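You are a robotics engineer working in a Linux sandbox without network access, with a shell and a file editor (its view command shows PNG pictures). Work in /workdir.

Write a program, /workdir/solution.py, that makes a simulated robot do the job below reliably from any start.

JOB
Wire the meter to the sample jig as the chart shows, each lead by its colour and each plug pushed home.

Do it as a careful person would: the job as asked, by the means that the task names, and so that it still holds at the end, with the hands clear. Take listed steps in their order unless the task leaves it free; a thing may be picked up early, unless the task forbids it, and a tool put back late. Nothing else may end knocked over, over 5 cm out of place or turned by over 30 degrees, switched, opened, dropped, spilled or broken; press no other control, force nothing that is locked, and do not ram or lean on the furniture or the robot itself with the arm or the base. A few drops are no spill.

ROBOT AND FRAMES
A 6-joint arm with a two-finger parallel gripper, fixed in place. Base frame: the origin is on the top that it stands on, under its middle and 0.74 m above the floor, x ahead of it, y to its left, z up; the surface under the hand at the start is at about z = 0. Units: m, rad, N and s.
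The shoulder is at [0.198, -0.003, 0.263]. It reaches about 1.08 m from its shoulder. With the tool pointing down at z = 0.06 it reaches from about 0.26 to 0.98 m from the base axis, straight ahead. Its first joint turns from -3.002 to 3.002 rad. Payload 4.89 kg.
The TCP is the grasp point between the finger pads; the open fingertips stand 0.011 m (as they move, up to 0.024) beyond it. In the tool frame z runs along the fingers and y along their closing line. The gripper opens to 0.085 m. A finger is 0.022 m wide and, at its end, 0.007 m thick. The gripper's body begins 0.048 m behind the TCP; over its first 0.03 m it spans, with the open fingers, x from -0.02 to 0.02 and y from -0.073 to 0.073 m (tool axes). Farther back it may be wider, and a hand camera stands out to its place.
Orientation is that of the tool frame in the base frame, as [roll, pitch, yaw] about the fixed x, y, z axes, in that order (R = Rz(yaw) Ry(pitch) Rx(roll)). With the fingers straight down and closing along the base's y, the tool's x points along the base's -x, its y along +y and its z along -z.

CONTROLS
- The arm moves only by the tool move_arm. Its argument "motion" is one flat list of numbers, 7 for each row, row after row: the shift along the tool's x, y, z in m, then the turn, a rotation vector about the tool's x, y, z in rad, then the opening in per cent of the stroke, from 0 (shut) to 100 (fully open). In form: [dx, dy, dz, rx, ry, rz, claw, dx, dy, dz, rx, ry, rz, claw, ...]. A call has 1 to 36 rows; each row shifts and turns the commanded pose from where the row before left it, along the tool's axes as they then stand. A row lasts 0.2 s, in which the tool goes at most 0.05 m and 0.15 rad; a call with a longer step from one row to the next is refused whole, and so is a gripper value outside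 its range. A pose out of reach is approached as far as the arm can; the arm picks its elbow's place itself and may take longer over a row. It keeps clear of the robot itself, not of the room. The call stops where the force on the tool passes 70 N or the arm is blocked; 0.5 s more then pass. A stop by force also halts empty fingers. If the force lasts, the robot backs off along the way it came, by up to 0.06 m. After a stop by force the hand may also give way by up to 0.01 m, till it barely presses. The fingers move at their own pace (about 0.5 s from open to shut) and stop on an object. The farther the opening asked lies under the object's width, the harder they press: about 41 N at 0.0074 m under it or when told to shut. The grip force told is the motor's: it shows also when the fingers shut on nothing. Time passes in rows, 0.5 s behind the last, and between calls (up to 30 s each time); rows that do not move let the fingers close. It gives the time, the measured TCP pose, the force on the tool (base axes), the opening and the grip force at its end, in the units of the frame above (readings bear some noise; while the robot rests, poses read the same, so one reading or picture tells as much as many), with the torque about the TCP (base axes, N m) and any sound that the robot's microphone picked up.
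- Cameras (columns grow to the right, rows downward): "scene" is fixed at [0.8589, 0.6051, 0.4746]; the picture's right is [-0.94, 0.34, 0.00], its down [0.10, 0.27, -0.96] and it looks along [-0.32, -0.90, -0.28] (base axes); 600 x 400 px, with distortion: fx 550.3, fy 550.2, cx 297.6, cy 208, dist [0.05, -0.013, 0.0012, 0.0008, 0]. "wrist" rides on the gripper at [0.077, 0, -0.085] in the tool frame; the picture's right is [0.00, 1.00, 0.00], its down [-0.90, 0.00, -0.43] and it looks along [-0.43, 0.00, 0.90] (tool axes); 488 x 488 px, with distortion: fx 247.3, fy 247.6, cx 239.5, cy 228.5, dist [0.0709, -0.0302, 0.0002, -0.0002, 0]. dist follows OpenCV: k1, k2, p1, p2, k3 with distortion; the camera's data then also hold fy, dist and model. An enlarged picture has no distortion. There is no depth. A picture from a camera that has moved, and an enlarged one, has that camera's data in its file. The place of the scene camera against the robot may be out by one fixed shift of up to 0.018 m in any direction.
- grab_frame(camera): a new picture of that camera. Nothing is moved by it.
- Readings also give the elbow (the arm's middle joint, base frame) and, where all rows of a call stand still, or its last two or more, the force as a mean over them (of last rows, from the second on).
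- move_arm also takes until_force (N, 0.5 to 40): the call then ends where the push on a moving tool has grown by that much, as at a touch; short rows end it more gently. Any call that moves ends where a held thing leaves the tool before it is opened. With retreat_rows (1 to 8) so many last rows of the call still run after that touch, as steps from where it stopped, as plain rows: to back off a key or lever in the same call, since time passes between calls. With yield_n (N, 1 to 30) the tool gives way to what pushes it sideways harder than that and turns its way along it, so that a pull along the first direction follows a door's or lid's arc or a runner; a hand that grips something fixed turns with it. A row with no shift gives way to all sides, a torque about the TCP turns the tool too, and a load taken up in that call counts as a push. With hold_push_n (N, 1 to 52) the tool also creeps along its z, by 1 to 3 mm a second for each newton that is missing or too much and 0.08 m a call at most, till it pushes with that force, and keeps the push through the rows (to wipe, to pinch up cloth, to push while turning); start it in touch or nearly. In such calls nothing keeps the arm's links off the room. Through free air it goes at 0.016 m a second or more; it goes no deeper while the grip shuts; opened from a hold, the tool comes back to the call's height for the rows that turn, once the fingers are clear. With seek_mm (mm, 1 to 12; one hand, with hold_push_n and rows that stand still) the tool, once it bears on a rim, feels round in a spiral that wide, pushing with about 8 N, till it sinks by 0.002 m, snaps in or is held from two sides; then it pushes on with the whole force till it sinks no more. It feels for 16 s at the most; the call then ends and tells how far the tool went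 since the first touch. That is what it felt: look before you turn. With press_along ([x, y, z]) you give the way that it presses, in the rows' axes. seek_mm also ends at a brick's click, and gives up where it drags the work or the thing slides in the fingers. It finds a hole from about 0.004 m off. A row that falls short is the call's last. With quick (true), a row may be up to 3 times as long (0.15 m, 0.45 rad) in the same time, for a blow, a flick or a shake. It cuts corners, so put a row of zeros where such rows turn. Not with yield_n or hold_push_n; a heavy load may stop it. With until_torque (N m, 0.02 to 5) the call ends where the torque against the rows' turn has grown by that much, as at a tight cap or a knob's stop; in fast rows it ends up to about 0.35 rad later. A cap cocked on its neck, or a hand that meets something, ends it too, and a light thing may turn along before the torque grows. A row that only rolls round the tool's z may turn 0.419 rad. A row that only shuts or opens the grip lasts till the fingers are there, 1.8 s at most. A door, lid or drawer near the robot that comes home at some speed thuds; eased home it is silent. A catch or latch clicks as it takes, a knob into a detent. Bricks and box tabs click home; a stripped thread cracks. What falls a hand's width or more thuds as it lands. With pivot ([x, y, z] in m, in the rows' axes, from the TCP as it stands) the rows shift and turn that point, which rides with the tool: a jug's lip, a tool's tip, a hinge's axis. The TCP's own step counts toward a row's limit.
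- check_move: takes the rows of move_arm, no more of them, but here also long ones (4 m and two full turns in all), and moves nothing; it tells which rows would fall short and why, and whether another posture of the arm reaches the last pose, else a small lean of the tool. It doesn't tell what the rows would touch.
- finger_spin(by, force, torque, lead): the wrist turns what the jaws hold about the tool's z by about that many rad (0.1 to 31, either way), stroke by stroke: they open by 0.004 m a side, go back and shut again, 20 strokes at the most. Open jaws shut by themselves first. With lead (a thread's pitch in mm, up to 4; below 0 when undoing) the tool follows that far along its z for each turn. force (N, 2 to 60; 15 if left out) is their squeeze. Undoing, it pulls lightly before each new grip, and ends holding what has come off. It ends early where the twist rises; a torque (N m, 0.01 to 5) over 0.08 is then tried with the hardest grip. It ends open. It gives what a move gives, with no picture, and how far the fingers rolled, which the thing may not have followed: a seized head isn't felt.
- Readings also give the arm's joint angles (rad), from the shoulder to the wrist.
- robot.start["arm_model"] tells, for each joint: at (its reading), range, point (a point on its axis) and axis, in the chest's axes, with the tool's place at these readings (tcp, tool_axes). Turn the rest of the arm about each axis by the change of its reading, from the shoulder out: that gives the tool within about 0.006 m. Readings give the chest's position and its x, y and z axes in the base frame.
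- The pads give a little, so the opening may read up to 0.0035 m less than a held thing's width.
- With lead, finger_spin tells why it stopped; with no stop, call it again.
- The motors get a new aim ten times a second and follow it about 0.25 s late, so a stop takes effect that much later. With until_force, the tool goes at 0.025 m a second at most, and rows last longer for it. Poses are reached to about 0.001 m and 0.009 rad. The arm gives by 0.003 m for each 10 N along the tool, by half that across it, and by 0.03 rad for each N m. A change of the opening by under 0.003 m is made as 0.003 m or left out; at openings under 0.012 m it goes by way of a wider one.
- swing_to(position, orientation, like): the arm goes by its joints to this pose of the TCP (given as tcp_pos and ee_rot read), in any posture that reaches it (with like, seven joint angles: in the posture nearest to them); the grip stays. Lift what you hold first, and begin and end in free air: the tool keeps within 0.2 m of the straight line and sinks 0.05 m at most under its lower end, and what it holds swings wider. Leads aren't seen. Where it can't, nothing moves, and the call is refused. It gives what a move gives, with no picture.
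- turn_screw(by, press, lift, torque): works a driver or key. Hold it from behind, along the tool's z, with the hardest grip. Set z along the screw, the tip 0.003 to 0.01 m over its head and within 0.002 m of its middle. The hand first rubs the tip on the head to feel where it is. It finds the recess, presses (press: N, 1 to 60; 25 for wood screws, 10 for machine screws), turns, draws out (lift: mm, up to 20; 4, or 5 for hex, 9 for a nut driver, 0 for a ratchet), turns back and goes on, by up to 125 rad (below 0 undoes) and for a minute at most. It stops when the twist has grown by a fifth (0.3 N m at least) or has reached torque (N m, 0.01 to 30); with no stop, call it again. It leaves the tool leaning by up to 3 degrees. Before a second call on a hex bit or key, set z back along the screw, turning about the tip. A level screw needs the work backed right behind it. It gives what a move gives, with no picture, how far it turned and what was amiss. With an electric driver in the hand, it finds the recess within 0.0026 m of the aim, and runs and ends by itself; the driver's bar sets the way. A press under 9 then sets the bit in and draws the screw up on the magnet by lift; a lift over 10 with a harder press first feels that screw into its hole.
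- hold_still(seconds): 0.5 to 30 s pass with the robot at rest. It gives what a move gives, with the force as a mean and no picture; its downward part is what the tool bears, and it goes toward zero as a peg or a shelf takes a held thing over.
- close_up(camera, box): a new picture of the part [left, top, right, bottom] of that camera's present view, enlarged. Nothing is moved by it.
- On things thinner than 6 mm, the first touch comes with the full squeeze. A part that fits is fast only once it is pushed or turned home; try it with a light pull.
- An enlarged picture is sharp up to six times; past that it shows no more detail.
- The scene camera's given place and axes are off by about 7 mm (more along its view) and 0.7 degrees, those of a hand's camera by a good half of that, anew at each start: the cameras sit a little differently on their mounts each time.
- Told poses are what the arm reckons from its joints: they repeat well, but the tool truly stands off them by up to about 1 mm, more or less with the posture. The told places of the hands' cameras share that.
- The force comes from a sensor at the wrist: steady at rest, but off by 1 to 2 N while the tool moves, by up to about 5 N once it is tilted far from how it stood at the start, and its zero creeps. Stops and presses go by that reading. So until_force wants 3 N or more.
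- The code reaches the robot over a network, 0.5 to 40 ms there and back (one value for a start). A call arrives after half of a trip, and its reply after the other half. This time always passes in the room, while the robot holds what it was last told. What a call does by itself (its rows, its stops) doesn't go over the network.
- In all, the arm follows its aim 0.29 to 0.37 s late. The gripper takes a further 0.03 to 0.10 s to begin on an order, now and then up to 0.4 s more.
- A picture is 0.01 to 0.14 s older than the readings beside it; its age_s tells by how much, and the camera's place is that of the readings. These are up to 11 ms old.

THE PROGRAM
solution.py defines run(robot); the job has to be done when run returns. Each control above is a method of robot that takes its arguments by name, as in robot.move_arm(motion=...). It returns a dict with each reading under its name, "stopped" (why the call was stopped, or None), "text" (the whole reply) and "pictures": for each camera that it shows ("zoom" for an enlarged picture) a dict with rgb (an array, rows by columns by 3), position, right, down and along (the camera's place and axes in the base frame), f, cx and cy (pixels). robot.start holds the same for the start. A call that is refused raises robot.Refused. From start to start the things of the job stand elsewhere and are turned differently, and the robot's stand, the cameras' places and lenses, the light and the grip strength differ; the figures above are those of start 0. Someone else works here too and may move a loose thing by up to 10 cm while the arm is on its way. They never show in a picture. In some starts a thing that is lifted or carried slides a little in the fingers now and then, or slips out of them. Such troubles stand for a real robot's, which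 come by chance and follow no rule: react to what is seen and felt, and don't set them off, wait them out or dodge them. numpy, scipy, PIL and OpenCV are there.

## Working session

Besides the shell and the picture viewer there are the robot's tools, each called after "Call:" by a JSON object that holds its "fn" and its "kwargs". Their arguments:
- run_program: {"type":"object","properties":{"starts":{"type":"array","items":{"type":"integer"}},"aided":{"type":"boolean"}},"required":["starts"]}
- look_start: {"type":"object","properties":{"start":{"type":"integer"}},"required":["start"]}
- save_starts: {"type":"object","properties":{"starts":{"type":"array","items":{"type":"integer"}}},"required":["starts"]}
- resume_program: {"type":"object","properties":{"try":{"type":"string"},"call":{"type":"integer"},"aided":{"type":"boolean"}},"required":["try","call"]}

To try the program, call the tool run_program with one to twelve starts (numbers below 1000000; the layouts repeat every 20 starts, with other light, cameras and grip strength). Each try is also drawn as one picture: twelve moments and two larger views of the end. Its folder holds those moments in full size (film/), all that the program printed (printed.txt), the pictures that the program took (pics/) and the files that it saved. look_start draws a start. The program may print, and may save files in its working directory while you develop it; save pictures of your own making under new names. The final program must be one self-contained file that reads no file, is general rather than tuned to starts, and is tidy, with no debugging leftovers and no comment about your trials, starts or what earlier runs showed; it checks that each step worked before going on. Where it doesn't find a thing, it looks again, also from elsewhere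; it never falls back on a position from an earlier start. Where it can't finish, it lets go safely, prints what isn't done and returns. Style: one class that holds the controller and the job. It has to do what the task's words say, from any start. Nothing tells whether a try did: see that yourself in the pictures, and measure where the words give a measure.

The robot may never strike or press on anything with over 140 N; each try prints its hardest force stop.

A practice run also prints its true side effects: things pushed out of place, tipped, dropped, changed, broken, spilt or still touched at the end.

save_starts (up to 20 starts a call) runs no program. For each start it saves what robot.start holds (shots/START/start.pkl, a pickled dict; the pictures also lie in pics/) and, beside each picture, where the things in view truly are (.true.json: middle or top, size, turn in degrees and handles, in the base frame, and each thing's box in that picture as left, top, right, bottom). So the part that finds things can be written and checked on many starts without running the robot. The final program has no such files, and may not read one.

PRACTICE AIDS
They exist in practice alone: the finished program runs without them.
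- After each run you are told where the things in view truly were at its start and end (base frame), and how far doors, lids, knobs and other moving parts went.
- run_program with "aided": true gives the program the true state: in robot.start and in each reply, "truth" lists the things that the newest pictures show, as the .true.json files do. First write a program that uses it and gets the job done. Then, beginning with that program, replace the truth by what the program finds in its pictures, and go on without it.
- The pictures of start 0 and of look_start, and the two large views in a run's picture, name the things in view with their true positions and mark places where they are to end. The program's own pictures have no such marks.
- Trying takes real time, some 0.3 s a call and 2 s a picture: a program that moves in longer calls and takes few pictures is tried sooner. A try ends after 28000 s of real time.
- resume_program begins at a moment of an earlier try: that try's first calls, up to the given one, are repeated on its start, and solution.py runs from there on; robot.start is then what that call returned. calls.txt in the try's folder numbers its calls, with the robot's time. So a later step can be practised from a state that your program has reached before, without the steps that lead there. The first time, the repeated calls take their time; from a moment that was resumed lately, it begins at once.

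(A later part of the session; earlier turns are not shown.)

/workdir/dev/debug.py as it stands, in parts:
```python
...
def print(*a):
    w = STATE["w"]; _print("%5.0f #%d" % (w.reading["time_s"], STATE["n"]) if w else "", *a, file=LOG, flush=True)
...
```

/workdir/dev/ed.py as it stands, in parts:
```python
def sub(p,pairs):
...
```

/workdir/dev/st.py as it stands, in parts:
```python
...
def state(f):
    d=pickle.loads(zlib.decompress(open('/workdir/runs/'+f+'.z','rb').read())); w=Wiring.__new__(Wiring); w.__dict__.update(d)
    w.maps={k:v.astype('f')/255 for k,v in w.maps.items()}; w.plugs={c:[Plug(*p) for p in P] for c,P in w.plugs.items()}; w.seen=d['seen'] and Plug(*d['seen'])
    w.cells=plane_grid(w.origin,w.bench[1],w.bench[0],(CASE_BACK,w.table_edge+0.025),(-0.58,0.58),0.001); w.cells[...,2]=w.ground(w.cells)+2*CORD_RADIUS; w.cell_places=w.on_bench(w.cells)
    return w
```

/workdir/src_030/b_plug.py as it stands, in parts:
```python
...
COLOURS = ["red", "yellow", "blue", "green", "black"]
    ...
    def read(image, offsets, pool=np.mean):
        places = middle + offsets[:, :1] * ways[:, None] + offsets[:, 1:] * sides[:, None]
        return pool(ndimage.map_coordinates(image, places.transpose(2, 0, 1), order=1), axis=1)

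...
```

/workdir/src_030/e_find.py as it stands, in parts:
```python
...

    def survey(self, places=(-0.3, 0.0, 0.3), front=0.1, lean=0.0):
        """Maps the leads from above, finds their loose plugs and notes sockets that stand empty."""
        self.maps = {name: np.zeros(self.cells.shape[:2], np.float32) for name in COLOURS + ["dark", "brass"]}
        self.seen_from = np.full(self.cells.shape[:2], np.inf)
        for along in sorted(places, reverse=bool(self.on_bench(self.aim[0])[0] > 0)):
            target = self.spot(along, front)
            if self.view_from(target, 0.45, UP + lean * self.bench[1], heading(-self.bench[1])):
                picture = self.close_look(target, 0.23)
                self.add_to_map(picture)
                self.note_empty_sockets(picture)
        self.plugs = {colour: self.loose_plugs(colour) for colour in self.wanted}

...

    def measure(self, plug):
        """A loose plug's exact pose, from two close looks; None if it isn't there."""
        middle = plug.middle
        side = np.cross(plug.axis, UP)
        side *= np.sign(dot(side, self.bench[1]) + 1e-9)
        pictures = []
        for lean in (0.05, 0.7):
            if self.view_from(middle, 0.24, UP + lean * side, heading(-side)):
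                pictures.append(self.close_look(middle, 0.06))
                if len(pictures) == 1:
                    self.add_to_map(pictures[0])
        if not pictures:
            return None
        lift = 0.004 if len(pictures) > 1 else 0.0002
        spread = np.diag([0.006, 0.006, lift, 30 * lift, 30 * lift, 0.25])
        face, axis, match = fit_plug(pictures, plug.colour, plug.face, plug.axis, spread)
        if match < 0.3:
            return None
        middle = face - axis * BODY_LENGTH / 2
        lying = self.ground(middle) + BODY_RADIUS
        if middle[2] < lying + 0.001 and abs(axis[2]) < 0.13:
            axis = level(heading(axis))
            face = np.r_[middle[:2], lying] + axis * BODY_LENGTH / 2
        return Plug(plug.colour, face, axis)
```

View /workdir/runs/030_start62/map_044.png

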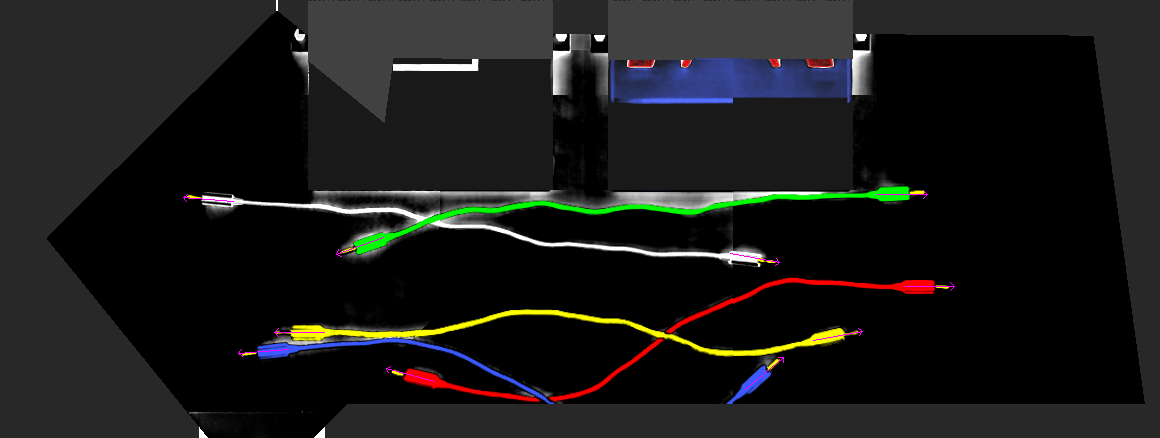

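View /workdir/runs/030_start62/map_101.png

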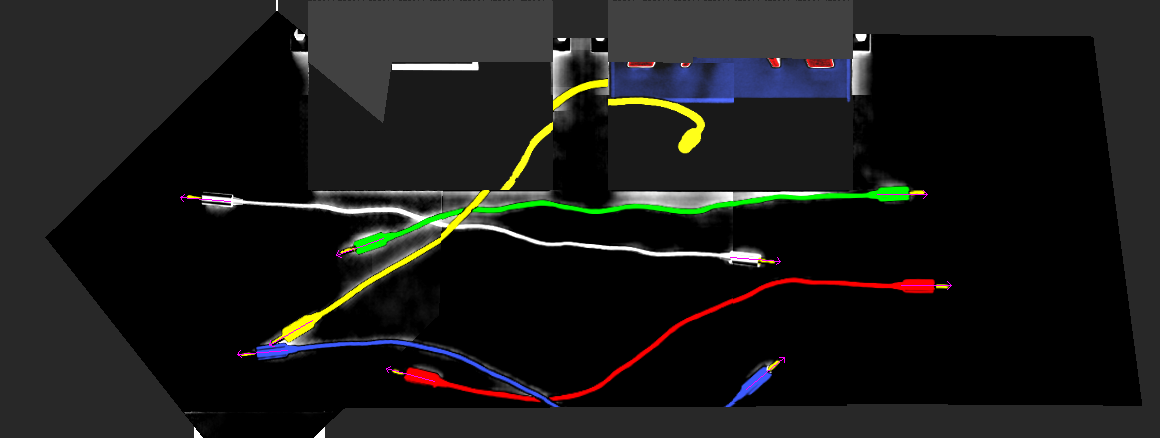

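View /workdir/runs/030_start62/film.png

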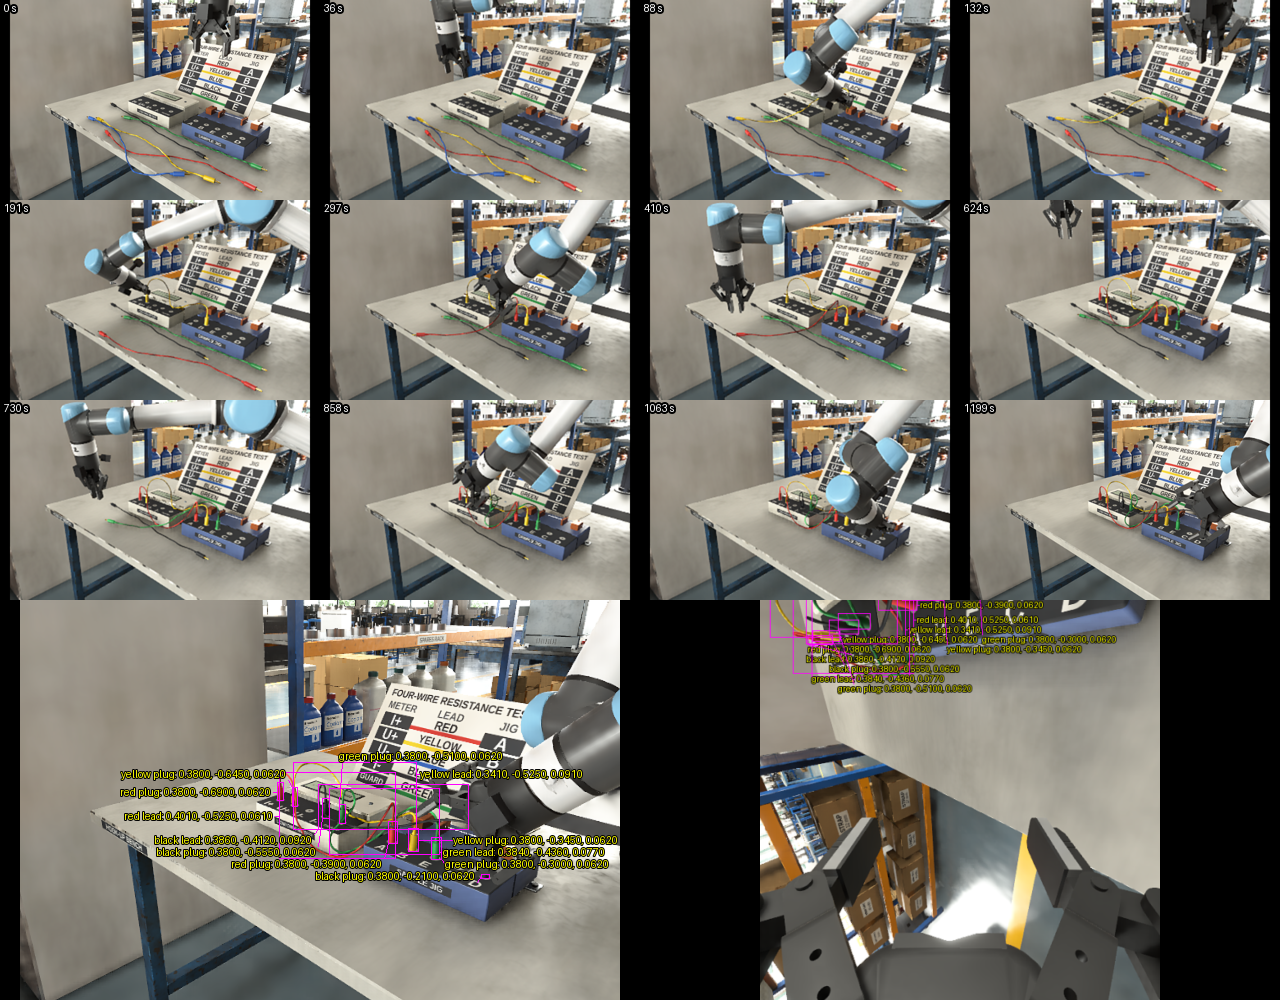

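```bash
cd /workdir; cat dev/debug.py; sed -n 150,200p runs/030_start62/log.txt; grep -E "Setback|!!|Stopped|pull_out" runs/030_start*/log.txt | grep -v start62
```

```text
import pickle, time, traceback
np.set_printoptions(precision=4, suppress=True, linewidth=250)
LOG = open("log.txt", "w"); _print = print; STATE = dict(n=0, w=None)
def print(*a):
    w = STATE["w"]; _print("%5.0f #%d" % (w.reading["time_s"], STATE["n"]) if w else "", *a, file=LOG, flush=True)
def _f(w, x):
    if isinstance(x, Plug):
        if norm(x.face) < 0.08: return "held(%s f=%s tilt=%.1f)" % (x.colour, np.round(x.face * 1000, 1), np.degrees(np.arctan2(-x.axis[0], x.axis[2])))
        a = w.bench @ x.axis
        return "%s(%s h%d p%d)" % (x.colour, np.round(w.on_bench(x.face) * 1000).astype(int), np.degrees(heading(a)), np.degrees(np.arcsin(a[2])))
    if isinstance(x, Grip): return "grip(c%.2f %s o%.1f)" % (x.cost, np.round(w.on_bench(x.place) * 1000).astype(int), x.opening * 1000)
    if isinstance(x, dict): return str(x)
    if isinstance(x, tuple): return "(" + ", ".join(_f(w, y) for y in x) + ")"
    if isinstance(x, list): return "[..]"
    if isinstance(x, np.ndarray): return "arr"
    return "%.4f" % x if isinstance(x, float) else str(x)
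def _wrap(name, pre=False):
    f = getattr(Wiring, name)
    def g(w, *a, **k):
        if pre: print(">", name, _f(w, a), k or "")
        r = f(w, *a, **k)
        if not pre: print(name, _f(w, r), "m%.2f" % STATE.get("m", 0) if name in ("measure", "sight_held") else "")
        return r
    setattr(Wiring, name, g)
for n in ("next_plug", "measure", "take", "in_hand", "sight_held", "free_place"): _wrap(n)
for n in ("plug_in", "shift_plug", "pull_cord", "lay_down", "draw_out"): _wrap(n, True)
_shake = Wiring.shake_off
def shake_off(w):
    a = w.snapshot()["rgb"]; _shake(w); cv2.imwrite("shake_%03d.jpg" % STATE["n"], np.hstack([a, w.snapshot()["rgb"]])[..., ::-1])
Wiring.shake_off = shake_off
_fit = fit_plug
def fit_plug(pictures, colour, face, axis, spread, pin=True, sides=True):
    r = _fit(pictures, colour, face, axis, spread, pin, sides); STATE["m"] = r[2]
    ims = []
    for p in pictures:
        im = p["rgb"].copy()
        for q in project(p, outline(r[0], r[1], p["position"], 0, sides)): cv2.circle(im, tuple(np.round(q).astype(int).tolist()), 2, (255, 0, 255), -1)
        ims.append(im)
    cv2.imwrite("fit_%03d%s.jpg" % (STATE["n"], colour if sides and not pin else ""), np.hstack(ims)[..., ::-1])
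    if len(spread) < 6: pickle.dump(([{k: v for k, v in p.items() if k != "shares"} for p in pictures], colour, face, axis, spread, STATE["w"].white, STATE["w"].hand(), STATE.get("truth")), open("fit_%03d.pkl" % STATE["n"], "wb"))
    return r
_survey = Wiring.survey
class Enough(BaseException): pass
def survey(w, *a, **k):
    if w.reading["time_s"] > LIMIT or sum(w.setbacks.values()) > SETBACKS: raise Enough()
    _survey(w, *a, **k)
    pal = dict(red=(255, 0, 0), yellow=(255, 255, 0), blue=(60, 90, 255), green=(0, 255, 0), black=(255, 255, 255))
    im = np.clip(sum(w.maps[c][..., None] * np.array(pal[c]) for c in COLOURS) + 40 * np.isinf(w.seen_from)[..., None] + 25 * (w.cells[..., 2:] > 0.03), 0, 255).astype("uint8")
    for p in sum(w.plugs.values(), []):
        cv2.arrowedLine(im, *[tuple(w.map_pixels(p.face + d * p.axis).round().astype(int).tolist()) for d in (-0.03, 0.02)], (255, 0, 255), 1)
    cv2.imwrite("map_%03d.png" % STATE["n"], im[..., ::-1])
    print("survey", {c[:3]: (len(p), int(w.covered(c))) for c, p in w.plugs.items() if w.open_sockets(c)})
Wiring.survey = survey
import zlib
_measure = Wiring.measure
def measure(w, plug):
    r = _measure(w, plug)
    d = {k: v for k, v in w.__dict__.items() if k not in ("robot", "cells", "cell_places", "seen_from", "maps", "reading", "tried")}
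    d["maps"] = {k: (v * 255).astype("uint8") for k, v in w.maps.items()}; d["reading"] = {k: v for k, v in w.reading.items() if k != "pictures"}
    d["plugs"] = {c: [tuple(p) for p in P] for c, P in w.plugs.items()}; d["seen"] = r and tuple(r)
    open("state_%03d.z" % STATE["n"], "wb").write(zlib.compress(pickle.dumps(d), 1))
    return r
Wiring.measure = measure
_inspect = Wiring.inspect_socket
def inspect_socket(w, socket, window):
    snap = w.snapshot; got = []
    w.snapshot = lambda p=None: got.append(snap(p)) or got[-1]
    r = _inspect(w, socket, window); del w.snapshot
    im = got[0]["rgb"].copy()
    if r[1] is not None: cv2.arrowedLine(im, *[tuple(project(got[0], r[0] + d * r[1]).round().astype(int).tolist()) for d in (0, 0.02)], (255, 0, 255), 2)
    cv2.imwrite(("ring_%03d.jpg" if window < 1 else "top_%03d.jpg") % STATE["n"], im[..., ::-1])
    print("ring" if window < 1 else "top", socket, None if r[1] is None else np.round(w.bench @ r[1], 1)[:2])
    return r
Wiring.inspect_socket = inspect_socket
_bear = Wiring.bear_down
def bear_down(w, socket, force, *a):
    r = _bear(w, socket, force, *a); print("press", force, w.reading["gripper_width"], round(r * 1000, 1), w.reading["wrist_force"], "snap" in w.heard); return r
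Wiring.bear_down = bear_down
for n in ("enter", "pull_out"): _wrap(n)
class Spy:
    def __init__(s, r): s.r = r; s.start = r.start; s.Refused = r.Refused
    def __getattr__(s, n):
        f = getattr(s.r, n)
        def g(**k):
            r = f(**k); STATE["n"] += 1
            if "truth" in r: STATE["truth"] = r["truth"]
            odd = [x for x in r["text"].split("\n") if x.startswith("heard") and "snap" not in x or "reach" in x or (x.startswith("stopped") and "as was asked" not in x)]
            if odd: print("!!", [x[:150] for x in odd])
            return r
        return g
def run(robot):
    w = STATE["w"] = Wiring(Spy(robot)); t0 = time.time()
    try: w.wire()
    except Enough: print("ENOUGH")
    except Exception: print(traceback.format_exc()); _print(traceback.format_exc()[-400:])
    print("end", w.wanted, w.sockets[[2, 7]].ravel(), w.table_edge); _print("seated", len(w.seated), "real %d" % (time.time() - t0), w.setbacks)
LIMIT = 900; SETBACKS = 6
  958 #661 take 0.0128 
  958 #661 in_hand held(black f=[-11.2   0.   32.6] tilt=55.0) 
  965 #665 sight_held held(black f=[-10.4  -0.6  34.1] tilt=52.4) m0.62
  968 #668 ring 3 None
  983 #673 enter 0.0082 
  988 #677 press 5 0.0092 6.0 [0.7, -3.0, 2.3] False
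  991 #679 press 32 0.0076 -0.1 [5.6, 1.4, 32.9] True
  992 #680 press 50 0.0076 -0.4 [6.2, 4.7, 48.7] True
  994 #681 press 3 0.0076 -0.4 [3.1, -4.1, 3.5] True
 1021 #701 survey {'blu': (0, 0), 'bla': (1, 0)}
 1021 #701 next_plug (black([143  76   6] h-4 p0), 9) 
 1028 #707 measure black([142  77   6] h-7 p0) m0.48
 1028 #707 > plug_in (black([142  77   6] h-7 p0), grip(c0.51 [114  83  28] o21.6)) {'socket': 9}
 1032 #710 top 9 None
 1042 #716 take 0.0132 
 1042 #716 in_hand held(black f=[-10.5   0.   33.9] tilt=55.7) 
 1048 #720 sight_held held(black f=[-9.5  0.8 35.2] tilt=53.1) m0.61
 1051 #723 ring 9 None
 1066 #728 enter 0.0091 
 1071 #732 press 5 0.0092 5.6 [0.3, -2.4, 1.3] False
 1074 #734 press 32 0.0076 -0.1 [3.2, 0.6, 29.7] True
 1076 #735 press 50 0.0076 -0.4 [1.8, 4.2, 50.3] True
 1078 #736 press 3 0.0076 -0.5 [2.0, -0.4, 2.1] True
 1104 #756 survey {'blu': (0, 0)}
 1104 #756 next_plug None 
 1114 #765 survey {'blu': (0, 0)}
 1114 #765 next_plug None 
 1122 #771 survey {'blu': (0, 0)}
 1122 #771 next_plug None 
 1133 #780 survey {'blu': (0, 0)}
 1133 #780 next_plug None 
 1133 #780 > draw_out (blue) 
 1133 #780 Setback: a blue plug wasn't found.
 1157 #798 survey {'blu': (0, 0)}
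 1157 #798 next_plug None 
 1167 #807 survey {'blu': (0, 0)}
 1167 #807 next_plug None 
 1175 #813 survey {'blu': (0, 0)}
 1175 #813 next_plug None 
 1185 #822 survey {'blu': (0, 0)}
 1185 #822 next_plug None 
 1185 #822 > draw_out (blue) 
 1185 #822 Setback: a blue plug wasn't found.
 1199 #831 ENOUGH
 1199 #831 end {'red': (0, 5), 'yellow': (1, 6), 'blue': (2, 8), 'black': (3, 9), 'green': (4, 7)} [ 0.3792 -0.6001  0.048   0.379  -0.3004  0.048 ] 0.267
runs/030_start64/log.txt:  338 #228 !! ['stopped in row 4: the held thing left the tool; the commanded pose is now the measured one']
runs/030_start64/log.txt:  339 #228 Setback: the yellow plug slipped out.
runs/030_start71/log.txt:  983 #656 Setback: the green plug didn't go in.
runs/030_start72/log.txt:  690 #464 !! ['stopped in row 4: the held thing left the tool; the commanded pose is now the measured one']
runs/030_start72/log.txt:  691 #464 Setback: the black plug slipped out.
runs/030_start72/log.txt: 1137 #742 !! ['stopped in row 7: the held thing left the tool; the commanded pose is now the measured one']
runs/030_start73/log.txt:  214 #140 Setback: the black plug didn't go in.
runs/030_start75/log.txt:  973 #672 Setback: the green plug didn't go in.
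```

```bash
cd /workdir; ls runs/030_start62/pics | head -60 | tr '\n' ' '; sed -n 100,122p runs/030_start62/calls.txt | cut -c1-200; ls runs | grep -E "start(2|22|42)$"; cat dev/mo.py; cat dev/st.py; cat dev/res.py; cat dev/x5.py; cat build.sh
```

```text
000_scene.json 000_scene.png 000_wrist.json 000_wrist.png 004_wrist.json 004_wrist.png 008_wrist.json 008_wrist.png 012_wrist.json 012_wrist.png 016_wrist.json 016_wrist.png 019_wrist.json 019_wrist.png 023_wrist.json 023_wrist.png 027_wrist.json 027_wrist.png 030_wrist.json 030_wrist.png 034_zoom.json 034_zoom.png 037_zoom.json 037_zoom.png 041_wrist.json 041_wrist.png 042_zoom.json 042_zoom.png 045_zoom.json 045_zoom.png 049_zoom.json 049_zoom.png 052_zoom.json 052_zoom.png 056_zoom.json 056_zoom.png 059_zoom.json 059_zoom.png 063_zoom.json 063_zoom.png 067_zoom.json 067_zoom.png 076_zoom.json 076_zoom.png 079_zoom.json 079_zoom.png 080_zoom.json 080_zoom.png 104_wrist.json 104_wrist.png 111_wrist.json 111_wrist.png 115_zoom.json 115_zoom.png 118_zoom.json 118_zoom.png 122_zoom.json 122_zoom.png 125_zoom.json 125_zoom.png 100 139.9 s move_arm
101 139.9 s close_up
102 143.7 s move_arm
103 144.6 s move_arm
104 144.6 s close_up
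105 146.8 s move_arm
106 147.6 s move_arm
107 147.7 s close_up
108 150.6 s move_arm
109 151.4 s move_arm
110 151.4 s close_up
111 154.3 s move_arm
112 155.2 s move_arm
113 155.2 s close_up
114 156.5 s move_arm
115 159.2 s move_arm
116 160.3 s move_arm
117 161.8 s move_arm
118 164.7 s move_arm
119 165.6 s move_arm
120 165.6 s close_up
121 167.8 s move_arm
122 168.6 s move_arm
007_start2
012_start2
015_start2
016_start2
020_start2
021_start22
023_start22
024_start42
import sys,cv2,numpy as np
out,n=sys.argv[1],int(sys.argv[2]); fs=sys.argv[3:]
ims=[cv2.imread(f) for f in fs]
h=max(i.shape[0] for i in ims); w=max(i.shape[1] for i in ims)
L=[]
for f,i in zip(fs,ims):
    c=np.zeros((h,w,3),np.uint8); c[:i.shape[0],:i.shape[1]]=i
    cv2.putText(c,f.split('/')[-1][:-4],(4,16),0,0.5,(255,0,255),1); L.append(c)
while len(L)%n: L.append(np.zeros((h,w,3),np.uint8))
cv2.imwrite(out,np.vstack([np.hstack(L[k:k+n]) for k in range(0,len(L),n)]))
import pickle,glob,zlib,sys,time
exec(''.join(open(f).read() for f in sorted(glob.glob('/workdir/src/[a-z]_*.py'))))
exec(open('/workdir/dev/lib.py').read().split('\n',2)[2])
def state(f):
    d=pickle.loads(zlib.decompress(open('/workdir/runs/'+f+'.z','rb').read())); w=Wiring.__new__(Wiring); w.__dict__.update(d)
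    w.maps={k:v.astype('f')/255 for k,v in w.maps.items()}; w.plugs={c:[Plug(*p) for p in P] for c,P in w.plugs.items()}; w.seen=d['seen'] and Plug(*d['seen'])
    w.cells=plane_grid(w.origin,w.bench[1],w.bench[0],(CASE_BACK,w.table_edge+0.025),(-0.58,0.58),0.001); w.cells[...,2]=w.ground(w.cells)+2*CORD_RADIUS; w.cell_places=w.on_bench(w.cells)
    return w

def resumed(robot, name):
    d = pickle.loads(zlib.decompress(open("/workdir/runs/" + name + ".z", "rb").read()))
    w = Wiring.__new__(Wiring); w.__dict__.update(d); w.robot = Spy(robot); w.reading = robot.start; w.aim = w.measured()
    w.maps = {k: v.astype("f") / 255 for k, v in w.maps.items()}; w.plugs = {c: [Plug(*p) for p in P] for c, P in w.plugs.items()}; w.seen = d["seen"] and Plug(*d["seen"])
    w.cells = plane_grid(w.origin, w.bench[1], w.bench[0], (CASE_BACK, w.table_edge + 0.025), (-0.58, 0.58), 0.001); w.cells[..., 2] = w.ground(w.cells) + 2 * CORD_RADIUS; w.cell_places = w.on_bench(w.cells)
    w.tried = []; w.maps.setdefault("brass", w.maps["yellow"].copy()); w.seen_from = np.full(w.cells.shape[:2], 0.5); STATE["w"] = w
    return w
def scene(w, point, r=0.04):
    p = w.robot.grab_frame(camera="scene")["pictures"]["scene"]; c = project(p, point); h = max(r * p["f"] / norm(point - p["position"]), 34)
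    z = w.robot.close_up(camera="scene", box=[float(x) for x in np.r_[c - [1.5 * h, h], c + [1.5 * h, h]]])["pictures"]["zoom"]
    cv2.imwrite("scene_%03d.jpg" % STATE["n"], z["rgb"][..., ::-1])
def tplugs(colour):
    return [np.round(np.array(t["centre"]) * 1000, 1) for t in STATE.get("truth", []) if t["name"] == colour + " plug"]
def run(robot):
    try: experiment(robot)
    except Enough: print("ENOUGH")
    except Exception: print(traceback.format_exc()); _print(traceback.format_exc()[-600:])
def experiment(robot):
    w = resumed(robot, "024_start57/state_559"); w.opening = 0.0
    socket = 7; colour = "green"
    t = np.radians(55); held = Plug(colour, np.array([-0.0105, 0.0, 0.034]), np.array([-np.sin(t), 0, np.cos(t)]))
    middle = w.sockets[socket]; look = lambda: scene(w, middle + 0.025 * UP, 0.06)
    wig = w.wiggle
    def wiggle(held, point):
        w.move_pin(held, point); look(); wig(held, point); look()
    w.wiggle = wiggle
    depth = w.enter(held, socket, w.aim[1], -w.bench[1] if SWEEP else None, 0); look()
    print(w.press_home(socket, PIN_LENGTH - depth)); look()
SWEEP = False
#!/bin/bash
cd /workdir; cat src/[a-z]_*.py > solution.py
if [ "$1" != final ]; then cat dev/debug.py $2 >> solution.py; fi
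python -m py_compile solution.py && wc -l solution.py
```

View /workdir/runs/030_start62/fit_107.jpg

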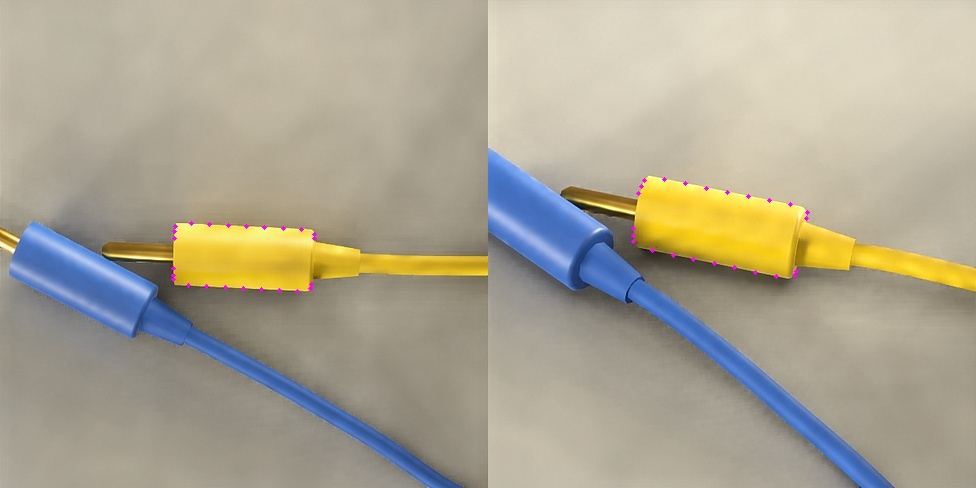

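```bash
cd /workdir; ls runs/021_start22 runs/024_start42 | grep map | head -40 | tr '\n' ' '; grep -E "next_plug|>|!!|Setb" runs/024_start42/log.txt | cut -c1-170 | head -30;  grep -E "next_plug|>|!!|Setb" runs/021_start22/log.txt | cut -c1-170 | head -16; ls runs/030_start62/pics | sed -n 60,80p | tr '\n' ' '; ls runs/030_start62/film; ls shots | tr '\n' ' '
```

```text
map_044.png map_087.png map_130.png map_173.png map_216.png map_265.png map_310.png map_352.png map_378.png map_426.png map_443.png map_460.png map_474.png map_518.png map_044.png map_096.png map_156.png map_189.png map_241.png map_293.png map_353.png map_405.png map_455.png map_486.png map_518.png map_568.png map_628.png    56 #44 next_plug (yellow([264 190   6] h-10 p0), 6) 
   66 #50 > plug_in (yellow([263 190   6] h-12 p0), grip(c0.00 [236 196  27] o19.5)) {'socket': 6}
  131 #96 next_plug (yellow([-294  193    6] h145 p0), 1) 
  139 #102 > plug_in (yellow([-294  191    6] h148 p0), grip(c0.08 [-269  176   27] o19.5)) {'socket': 1}
  216 #156 next_plug (green([330  47   6] h-4 p0), 7) 
  223 #162 > shift_plug (green([329  48   6] h-2 p0), grip(c0.00 [314  49  25] o19.5)) 
  236 #169 > lay_down (held(green f=[-15.1   0.   18.2] tilt=90.1), green([388 115   6] h17 p0)) 
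  265 #189 next_plug (red([354 140   6] h0 p0), 5) 
  274 #195 > plug_in (red([354 141   6] h0 p0), grip(c0.00 [326 140  27] o19.5)) {'socket': 5}
  343 #241 next_plug (red([-166  254    6] h140 p0), 0) 
  351 #247 > plug_in (red([-166  254    6] h140 p0), grip(c0.00 [-144  236   27] o19.5)) {'socket': 0}
  418 #293 next_plug (blue([-324  203    6] h145 p0), 2) 
  427 #299 > plug_in (blue([-323  203    6] h142 p0), grip(c0.00 [-300  186   27] o19.5)) {'socket': 2}
  504 #353 next_plug (blue([156 186   6] h40 p0), 8) 
  511 #359 > plug_in (blue([157 186   6] h36 p0), grip(c0.00 [135 169  27] o19.5)) {'socket': 8}
  576 #405 next_plug (black([-379   55    6] h-175 p0), 3) 
  582 #411 > plug_in (black([-377   54    6] h-174 p0), grip(c0.00 [-349   56   27] o19.5)) {'socket': 3}
  651 #455 next_plug (black([-45  65   6] h0 p0), 9) 
  658 #461 > shift_plug (black([-45  67   6] h3 p0), grip(c1.00 [-60  66  32] o37.0)) 
  671 #468 !! ['stopped in row 3: the held thing left the tool; the commanded pose is now the measured one']
  672 #468 Setback: the black plug slipped out.
  700 #486 next_plug (black([-46  67   6] h-4 p0), 9) 
  708 #492 > shift_plug (black([-47  67   6] h-6 p0), grip(c1.00 [-62  69  32] o37.0)) 
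  722 #499 > lay_down (held(black f=[  0.7 -16.1  26.9] tilt=167.9), black([-39 125   6] h0 p0)) 
  722 #500 !! ['stopped in row 4: the held thing left the tool; the commanded pose is now the measured one']
  723 #500 Setback: the arm was stopped on its way.
  751 #518 next_plug (black([-56 132   6] h10 p0), 9) 
  758 #524 > plug_in (black([-56 133   6] h11 p0), grip(c0.00 [-83 127  27] o19.5)) {'socket': 9}
  825 #568 next_plug (green([-170   88    6] h-175 p0), 4) 
  831 #574 > plug_in (green([-170   88    6] h-174 p0), grip(c0.00 [-142   91   27] o19.5)) {'socket': 4}
   57 #44 next_plug (yellow([259 189   6] h-15 p0), 6) 
   66 #50 > plug_in (yellow([263 189   6] h-13 p0), grip(c0.00 [235 196  27] o19.5)) {'socket': 6}
  118 #87 next_plug (yellow([-293  191    6] h150 p0), 1) 
  125 #93 > plug_in (yellow([-293  190    6] h148 p0), grip(c0.06 [-269  176   27] o19.5)) {'socket': 1}
  178 #130 next_plug (red([354 140   6] h0 p0), 5) 
  185 #136 > plug_in (red([354 140   6] h0 p0), grip(c0.00 [326 140  27] o19.5)) {'socket': 5}
  239 #173 next_plug (red([-168  256    6] h145 p0), 0) 
  246 #179 > plug_in (red([-167  256    6] h144 p0), grip(c0.00 [-144  239   27] o19.5)) {'socket': 0}
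  301 #216 next_plug (blue([-322  206    6] h145 p0), 2) 
  310 #222 > plug_in (blue([-322  205    6] h144 p0), grip(c0.00 [-299  189   27] o19.5)) {'socket': 2}
  372 #265 next_plug (blue([156 181   6] h30 p0), 8) 
  380 #271 > plug_in (blue([158 181   6] h29 p0), grip(c0.00 [133 167  27] o19.5)) {'socket': 8}
  435 #310 next_plug (black([-376   55    6] h-175 p0), 3) 
  442 #316 > plug_in (black([-377   53    6] h-174 p0), grip(c0.00 [-349   56   27] o19.5)) {'socket': 3}
  499 #352 next_plug (black([-13  74   6] h4 p0), 9) 
  507 #358 > shift_plug (black([-12  75   5] h6 p-11), grip(c0.97 [-27  75  30] o19.5)) 
125_zoom.png 129_zoom.json 129_zoom.png 132_zoom.json 132_zoom.png 135_zoom.json 135_zoom.png 144_zoom.json 144_zoom.png 147_zoom.json 147_zoom.png 148_zoom.json 148_zoom.png 170_wrist.json 170_wrist.png 177_wrist.json 177_wrist.png 180_zoom.json 180_zoom.png 183_zoom.json 183_zoom.png 00_0s.png
01_36s.png
02_88s.png
03_132s.png
04_191s.png
05_297s.png
06_410s.png
07_624s.png
08_730s.png
09_858s.png
10_1063s.png
11_1199s.png
0 1 10 11 12 13 14 15 16 17 18 19 2 3 4 5 6 7 8 9 
```

```bash
cd /workdir; python - <<'E'
import glob,cv2,numpy as np,re
best={}
for d in sorted(glob.glob('runs/0[23]*_start*')):
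    m=sorted(glob.glob(d+'/map_04*.png')+glob.glob(d+'/map_05*.png'))
    if m: best[int(re.search(r'start(\d+)',d).group(1))%20]=m[0]
print(best)
L=[]
for k in sorted(best):
    im=cv2.imread(best[k]); c=np.zeros((470,1160,3),np.uint8); c[:im.shape[0],:im.shape[1]]=im[:470]
    c=cv2.resize(c[150:,100:1060],None,fx=0.5,fy=0.5,interpolation=cv2.INTER_AREA); cv2.putText(c,str(k),(4,16),0,0.6,(255,0,255),2); L.append(c)
while len(L)%3: L.append(0*L[0])
cv2.imwrite('o.png',np.vstack([np.hstack(L[k:k+3]) for k in range(0,len(L),3)]))
E
python dev/mo.py o2.png 2 runs/030_start62/film/00_0s.png runs/030_start62/film/03_132s.png runs/030_start62/pics/180_zoom.png runs/030_start62/pics/183_zoom.png
```

```text
{0: 'runs/030_start60/map_044.png', 1: 'runs/030_start61/map_044.png', 2: 'runs/030_start62/map_044.png', 4: 'runs/030_start64/map_044.png', 6: 'runs/024_start46/map_044.png', 7: 'runs/030_start67/map_044.png', 8: 'runs/024_start48/map_044.png', 11: 'runs/030_start71/map_044.png', 12: 'runs/030_start72/map_044.png', 16: 'runs/021_start36/map_044.png', 18: 'runs/021_start38/map_044.png', 19: 'runs/030_start79/map_044.png', 3: 'runs/024_start43/map_044.png', 5: 'runs/024_start45/map_044.png', 9: 'runs/024_start49/map_044.png', 10: 'runs/024_start50/map_044.png', 13: 'runs/030_start73/map_044.png', 14: 'runs/030_start74/map_044.png', 15: 'runs/030_start75/map_044.png', 17: 'runs/030_start77/map_044.png'}
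```

View /workdir/o.png

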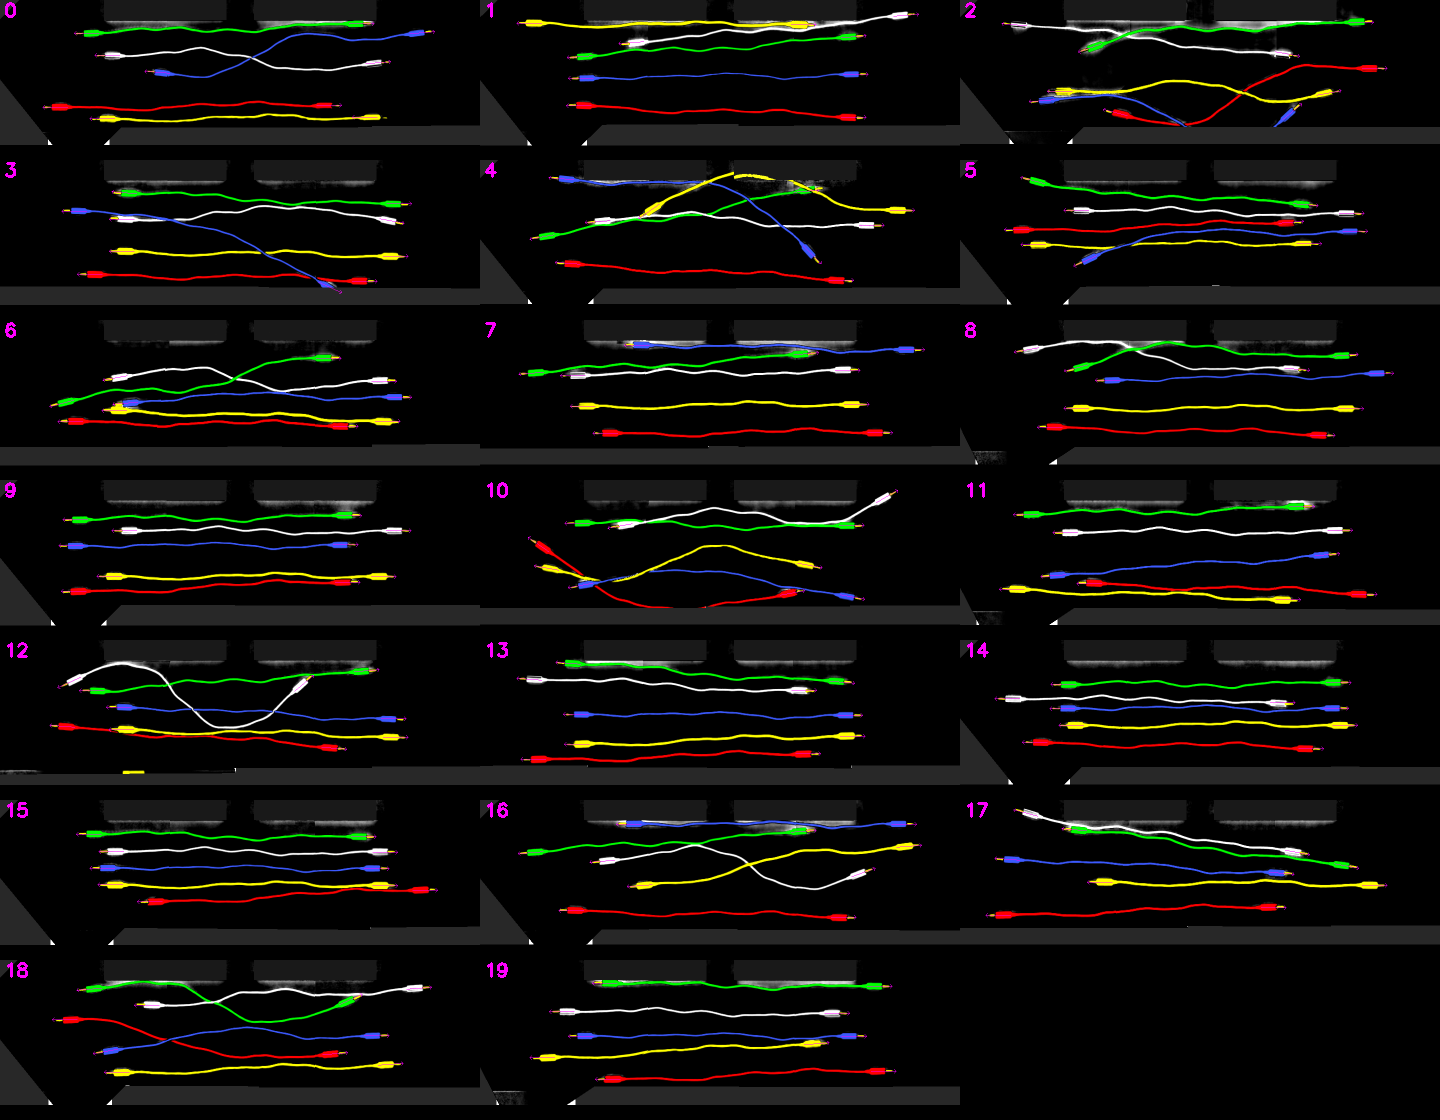

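View /workdir/o2.png

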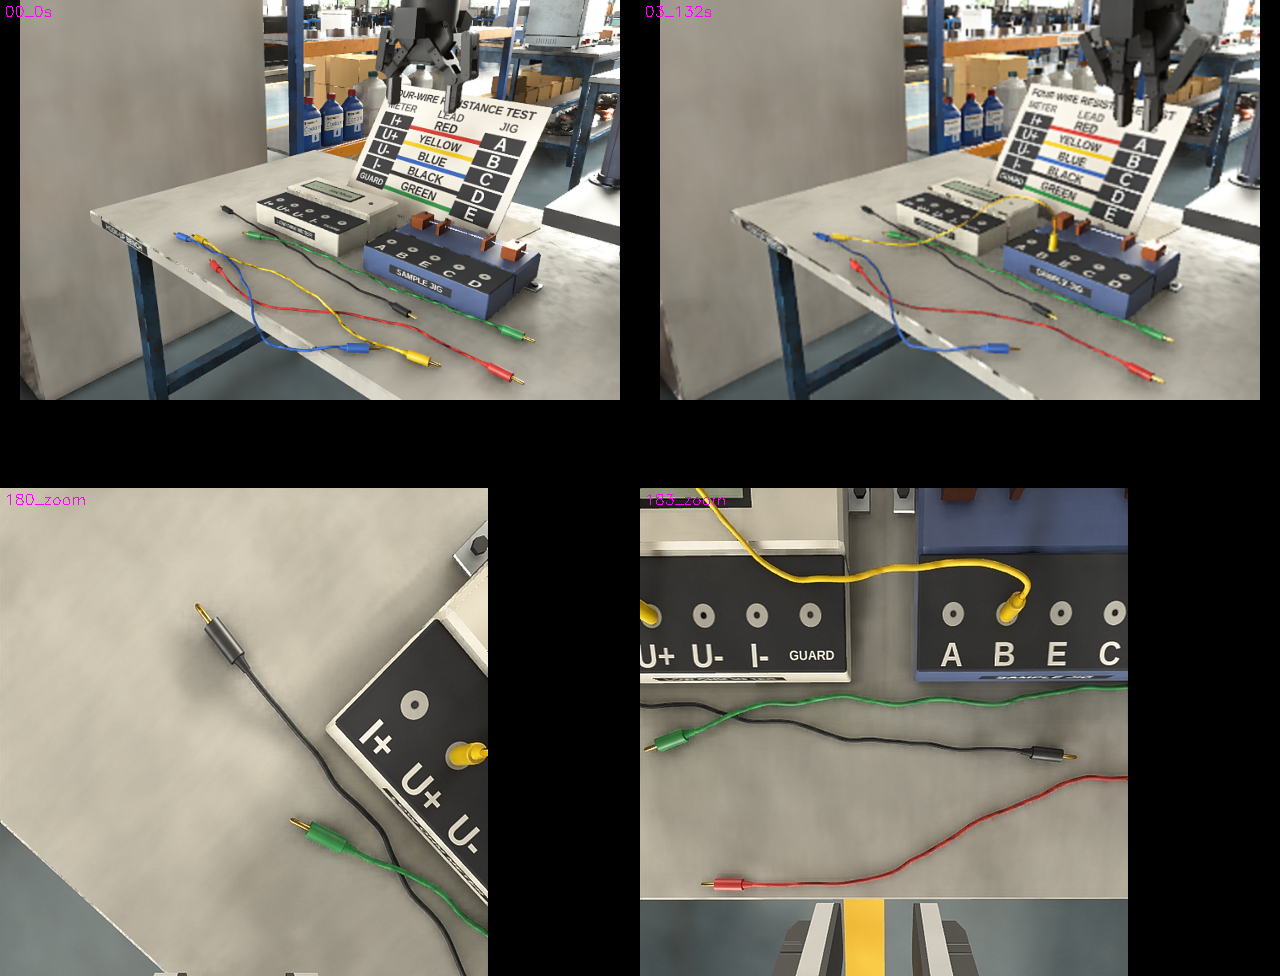

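```bash
cd /workdir; cat dev/ed.py; cat > dev/e31.py <<'E'
from ed import sub
sub('../src/e_find.py', [
('def survey(self, places=(-0.3, 0.0, 0.3), front=0.1, lean=0.0):', 'def survey(self, places=(-0.3, 0.0, 0.3), front=0.12, lean=0.0):'),
('''    def measure(self, plug):''', '''    def overhang(self, colour):
        """How far apart the places are at which a lead runs off the bench's front edge."""
        rim = np.abs(self.cell_places[..., 1] - self.table_edge + 0.011) < 0.002
        along = self.cell_places[rim & (self.maps[colour] > 0.7), 0]
        return np.ptp(along) if len(along) else 0.0

    def measure(self, plug):'''),
])
E
cd dev; python e31.py; cd ..; cat > dev/t31.py <<'E'
exec(open('/workdir/dev/st.py').read())
for f in sorted(glob.glob('/workdir/runs/030_*/state_*.z')+glob.glob('/workdir/runs/024_*/state_*.z')):
    n=f[len('/workdir/runs/'):-2]; w=state(n)
    o={c:round(w.overhang(c),3) for c in COLOURS if w.overhang(c)>0}
    if o: print(n,round(w.table_edge,3),o)
E
python dev/t31.py
```

```text
def sub(p,pairs):
    p='/workdir/'+p; s=open(p).read()
    for a,b in pairs:
        if isinstance(a,tuple):
            i=s.index(a[0]); j=s.index(a[1],i) if a[1] else len(s); s=s[:i]+b+s[j:]
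        else:
            assert a in s,(p,a); s=s.replace(a,b)
    open(p,'w').write(s)Traceback (most recent call last):
  File "/workdir/dev/e31.py", line 2, in <module>
    sub('../src/e_find.py', [
    ~~~^^^^^^^^^^^^^^^^^^^^^^
    ('def survey(self, places=(-0.3, 0.0, 0.3), front=0.1, lean=0.0):', 'def survey(self, places=(-0.3, 0.0, 0.3), front=0.12, lean=0.0):'),
    ^^^^^^^^^^^^^^^^^^^^^^^^^^^^^^^^^^^^^^^^^^^^^^^^^^^^^^^^^^^^^^^^^^^^^^^^^^^^^^^^^^^^^^^^^^^^^^^^^^^^^^^^^^^^^^^^^^^^^^^^^^^^^^^^^^^^^^^^
    ...<6 lines>...
        def measure(self, plug):'''),
        ^^^^^^^^^^^^^^^^^^^^^^^^^^^^^
    ])
    ^^
  File "/workdir/dev/ed.py", line 2, in sub
    p='/workdir/'+p; s=open(p).read()
                       ~~~~^^^
FileNotFoundError: [Errno 2] No such file or directory: '/workdir/../src/e_find.py'
Traceback (most recent call last):
  File "/workdir/dev/t31.py", line 4, in <module>
    o={c:round(w.overhang(c),3) for c in COLOURS if w.overhang(c)>0}
                                                    ^^^^^^^^^^
AttributeError: 'Wiring' object has no attribute 'overhang'
```

```bash
cd /workdir/dev; sed -i "s#'../src/#'src/#" e31.py; python e31.py; cd ..; python dev/t31.py
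```

```text
024_start42/state_247 0.268 {'red': np.float64(0.007), 'yellow': np.float64(0.007), 'blue': np.float64(0.005)}
024_start43/state_050 0.269 {'blue': np.float64(0.025)}
024_start43/state_083 0.269 {'blue': np.float64(0.023)}
024_start43/state_135 0.269 {'blue': np.float64(0.025)}
024_start43/state_187 0.269 {'blue': np.float64(0.026)}
024_start43/state_247 0.269 {'blue': np.float64(0.02), 'black': np.float64(0.003)}
024_start43/state_536 0.269 {'black': np.float64(0.336)}
024_start45/state_050 0.268 {'black': np.float64(0.014)}
024_start45/state_440 0.268 {'black': np.float64(0.009)}
024_start46/state_050 0.27 {'black': np.float64(0.002)}
024_start46/state_102 0.27 {'black': np.float64(0.003)}
024_start46/state_135 0.27 {'black': np.float64(0.557)}
024_start46/state_195 0.27 {'black': np.float64(0.555)}
024_start46/state_245 0.27 {'black': np.float64(0.001)}
024_start46/state_312 0.27 {'black': np.float64(0.931)}
024_start46/state_364 0.27 {'black': np.float64(0.002)}
024_start46/state_397 0.27 {'black': np.float64(0.555)}
024_start46/state_457 0.27 {'black': np.float64(0.849)}
024_start46/state_509 0.27 {'black': np.float64(0.556)}
024_start46/state_569 0.27 {'black': np.float64(0.843)}
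024_start46/state_621 0.27 {'black': np.float64(0.001)}
024_start49/state_388 0.27 {'black': np.float64(0.135)}
024_start50/state_050 0.268 {'red': np.float64(0.163), 'black': np.float64(0.551)}
024_start50/state_100 0.268 {'red': np.float64(0.163), 'black': np.float64(0.839)}
024_start50/state_133 0.268 {'red': np.float64(0.164), 'black': np.float64(0.551)}
024_start50/state_183 0.268 {'red': np.float64(0.162), 'black': np.float64(0.839)}
024_start50/state_235 0.268 {'red': np.float64(0.161), 'black': np.float64(0.551)}
024_start50/state_287 0.268 {'red': np.float64(0.163), 'black': np.float64(0.551)}
024_start50/state_339 0.268 {'red': np.float64(0.161), 'black': np.float64(0.552)}
024_start50/state_391 0.268 {'red': np.float64(0.159), 'black': np.float64(0.55)}
024_start50/state_451 0.268 {'red': np.float64(0.161), 'black': np.float64(0.55)}
024_start50/state_503 0.268 {'red': np.float64(0.161), 'black': np.float64(0.008)}
024_start50/state_555 0.268 {'black': np.float64(0.551)}
024_start52/state_050 0.269 {'black': np.float64(0.002)}
024_start52/state_102 0.269 {'black': np.float64(0.002)}
024_start52/state_239 0.269 {'black': np.float64(0.002)}
024_start52/state_351 0.269 {'black': np.float64(0.002)}
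024_start52/state_434 0.269 {'black': np.float64(0.002)}
024_start52/state_467 0.269 {'black': np.float64(0.002)}
024_start52/state_540 0.269 {'black': np.float64(0.003)}
024_start52/state_592 0.269 {'black': np.float64(0.002)}
024_start52/state_625 0.269 {'black': np.float64(0.002)}
024_start54/state_555 0.268 {'black': np.float64(0.133)}
024_start55/state_154 0.269 {'black': np.float64(0.007)}
024_start57/state_050 0.268 {'black': np.float64(0.559)}
024_start57/state_102 0.268 {'black': np.float64(0.005)}
024_start57/state_154 0.268 {'black': np.float64(0.57)}
024_start57/state_215 0.268 {'black': np.float64(0.004)}
024_start57/state_264 0.268 {'black': np.float64(0.557)}
024_start57/state_316 0.268 {'black': np.float64(0.844)}
024_start57/state_368 0.268 {'black': np.float64(0.003)}
024_start57/state_424 0.268 {'black': np.float64(0.003)}
024_start57/state_474 0.268 {'black': np.float64(0.568)}
024_start57/state_507 0.268 {'black': np.float64(0.846)}
024_start57/state_559 0.268 {'black': np.float64(0.004)}
024_start57/state_636 0.268 {'black': np.float64(0.004)}
030_start60/state_394 0.269 {'black': np.float64(0.133)}
030_start60/state_451 0.269 {'yellow': np.float64(0.005)}
030_start61/state_050 0.27 {'black': np.float64(0.13)}
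030_start62/state_050 0.267 {'red': np.float64(0.044), 'blue': np.float64(0.192)}
030_start62/state_107 0.267 {'red': np.float64(0.04), 'blue': np.float64(0.194)}
030_start62/state_164 0.267 {'red': np.float64(0.007)}
030_start62/state_221 0.267 {'red': np.float64(0.018)}
030_start62/state_245 0.267 {'red': np.float64(0.02)}
030_start62/state_269 0.267 {'red': np.float64(0.019)}
030_start62/state_293 0.267 {'red': np.float64(0.02)}
030_start64/state_545 0.267 {'black': np.float64(0.012)}
030_start67/state_050 0.268 {'black': np.float64(0.957)}
030_start67/state_107 0.268 {'yellow': np.float64(0.006), 'black': np.float64(0.004)}
030_start67/state_187 0.268 {'black': np.float64(0.616)}
030_start67/state_244 0.268 {'black': np.float64(0.004)}
030_start67/state_301 0.268 {'black': np.float64(0.558)}
030_start67/state_334 0.268 {'black': np.float64(0.556)}
030_start67/state_389 0.268 {'black': np.float64(0.557)}
030_start67/state_444 0.268 {'black': np.float64(0.618)}
030_start67/state_477 0.268 {'black': np.float64(0.843)}
030_start67/state_542 0.268 {'black': np.float64(0.559)}
030_start67/state_607 0.268 {'black': np.float64(0.004)}
030_start67/state_640 0.268 {'black': np.float64(0.564)}
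030_start67/state_697 0.268 {'black': np.float64(0.006)}
030_start71/state_459 0.269 {'yellow': np.float64(0.015)}
030_start72/state_343 0.269 {'black': np.float64(0.011)}
030_start72/state_521 0.269 {'black': np.float64(0.003)}
030_start72/state_643 0.269 {'black': np.float64(0.003)}
030_start72/state_673 0.269 {'black': np.float64(0.003)}
030_start73/state_050 0.269 {'black': np.float64(0.528)}
030_start73/state_286 0.269 {'black': np.float64(0.0)}
030_start73/state_343 0.269 {'black': np.float64(0.0)}
030_start73/state_583 0.269 {'black': np.float64(0.0)}
030_start73/state_710 0.269 {'black': np.float64(0.018)}
030_start74/state_164 0.268 {'black': np.float64(0.001)}
030_start77/state_050 0.268 {'black': np.float64(0.555)}
030_start77/state_107 0.268 {'black': np.float64(0.555)}
030_start77/state_164 0.268 {'black': np.float64(0.556)}
030_start77/state_229 0.268 {'black': np.float64(0.842)}
030_start77/state_291 0.268 {'black': np.float64(0.007)}
030_start77/state_356 0.268 {'black': np.float64(0.005)}
030_start77/state_413 0.268 {'black': np.float64(0.006)}
030_start77/state_474 0.268 {'black': np.float64(0.005)}
030_start77/state_529 0.268 {'black': np.float64(0.006)}
030_start77/state_562 0.268 {'black': np.float64(0.555)}
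030_start77/state_619 0.268 {'black': np.float64(0.556)}
030_start79/state_050 0.269 {'black': np.float64(0.134)}
030_start79/state_107 0.269 {'red': np.float64(0.015)}
030_start79/state_581 0.269 {'black': np.float64(0.507)}
```

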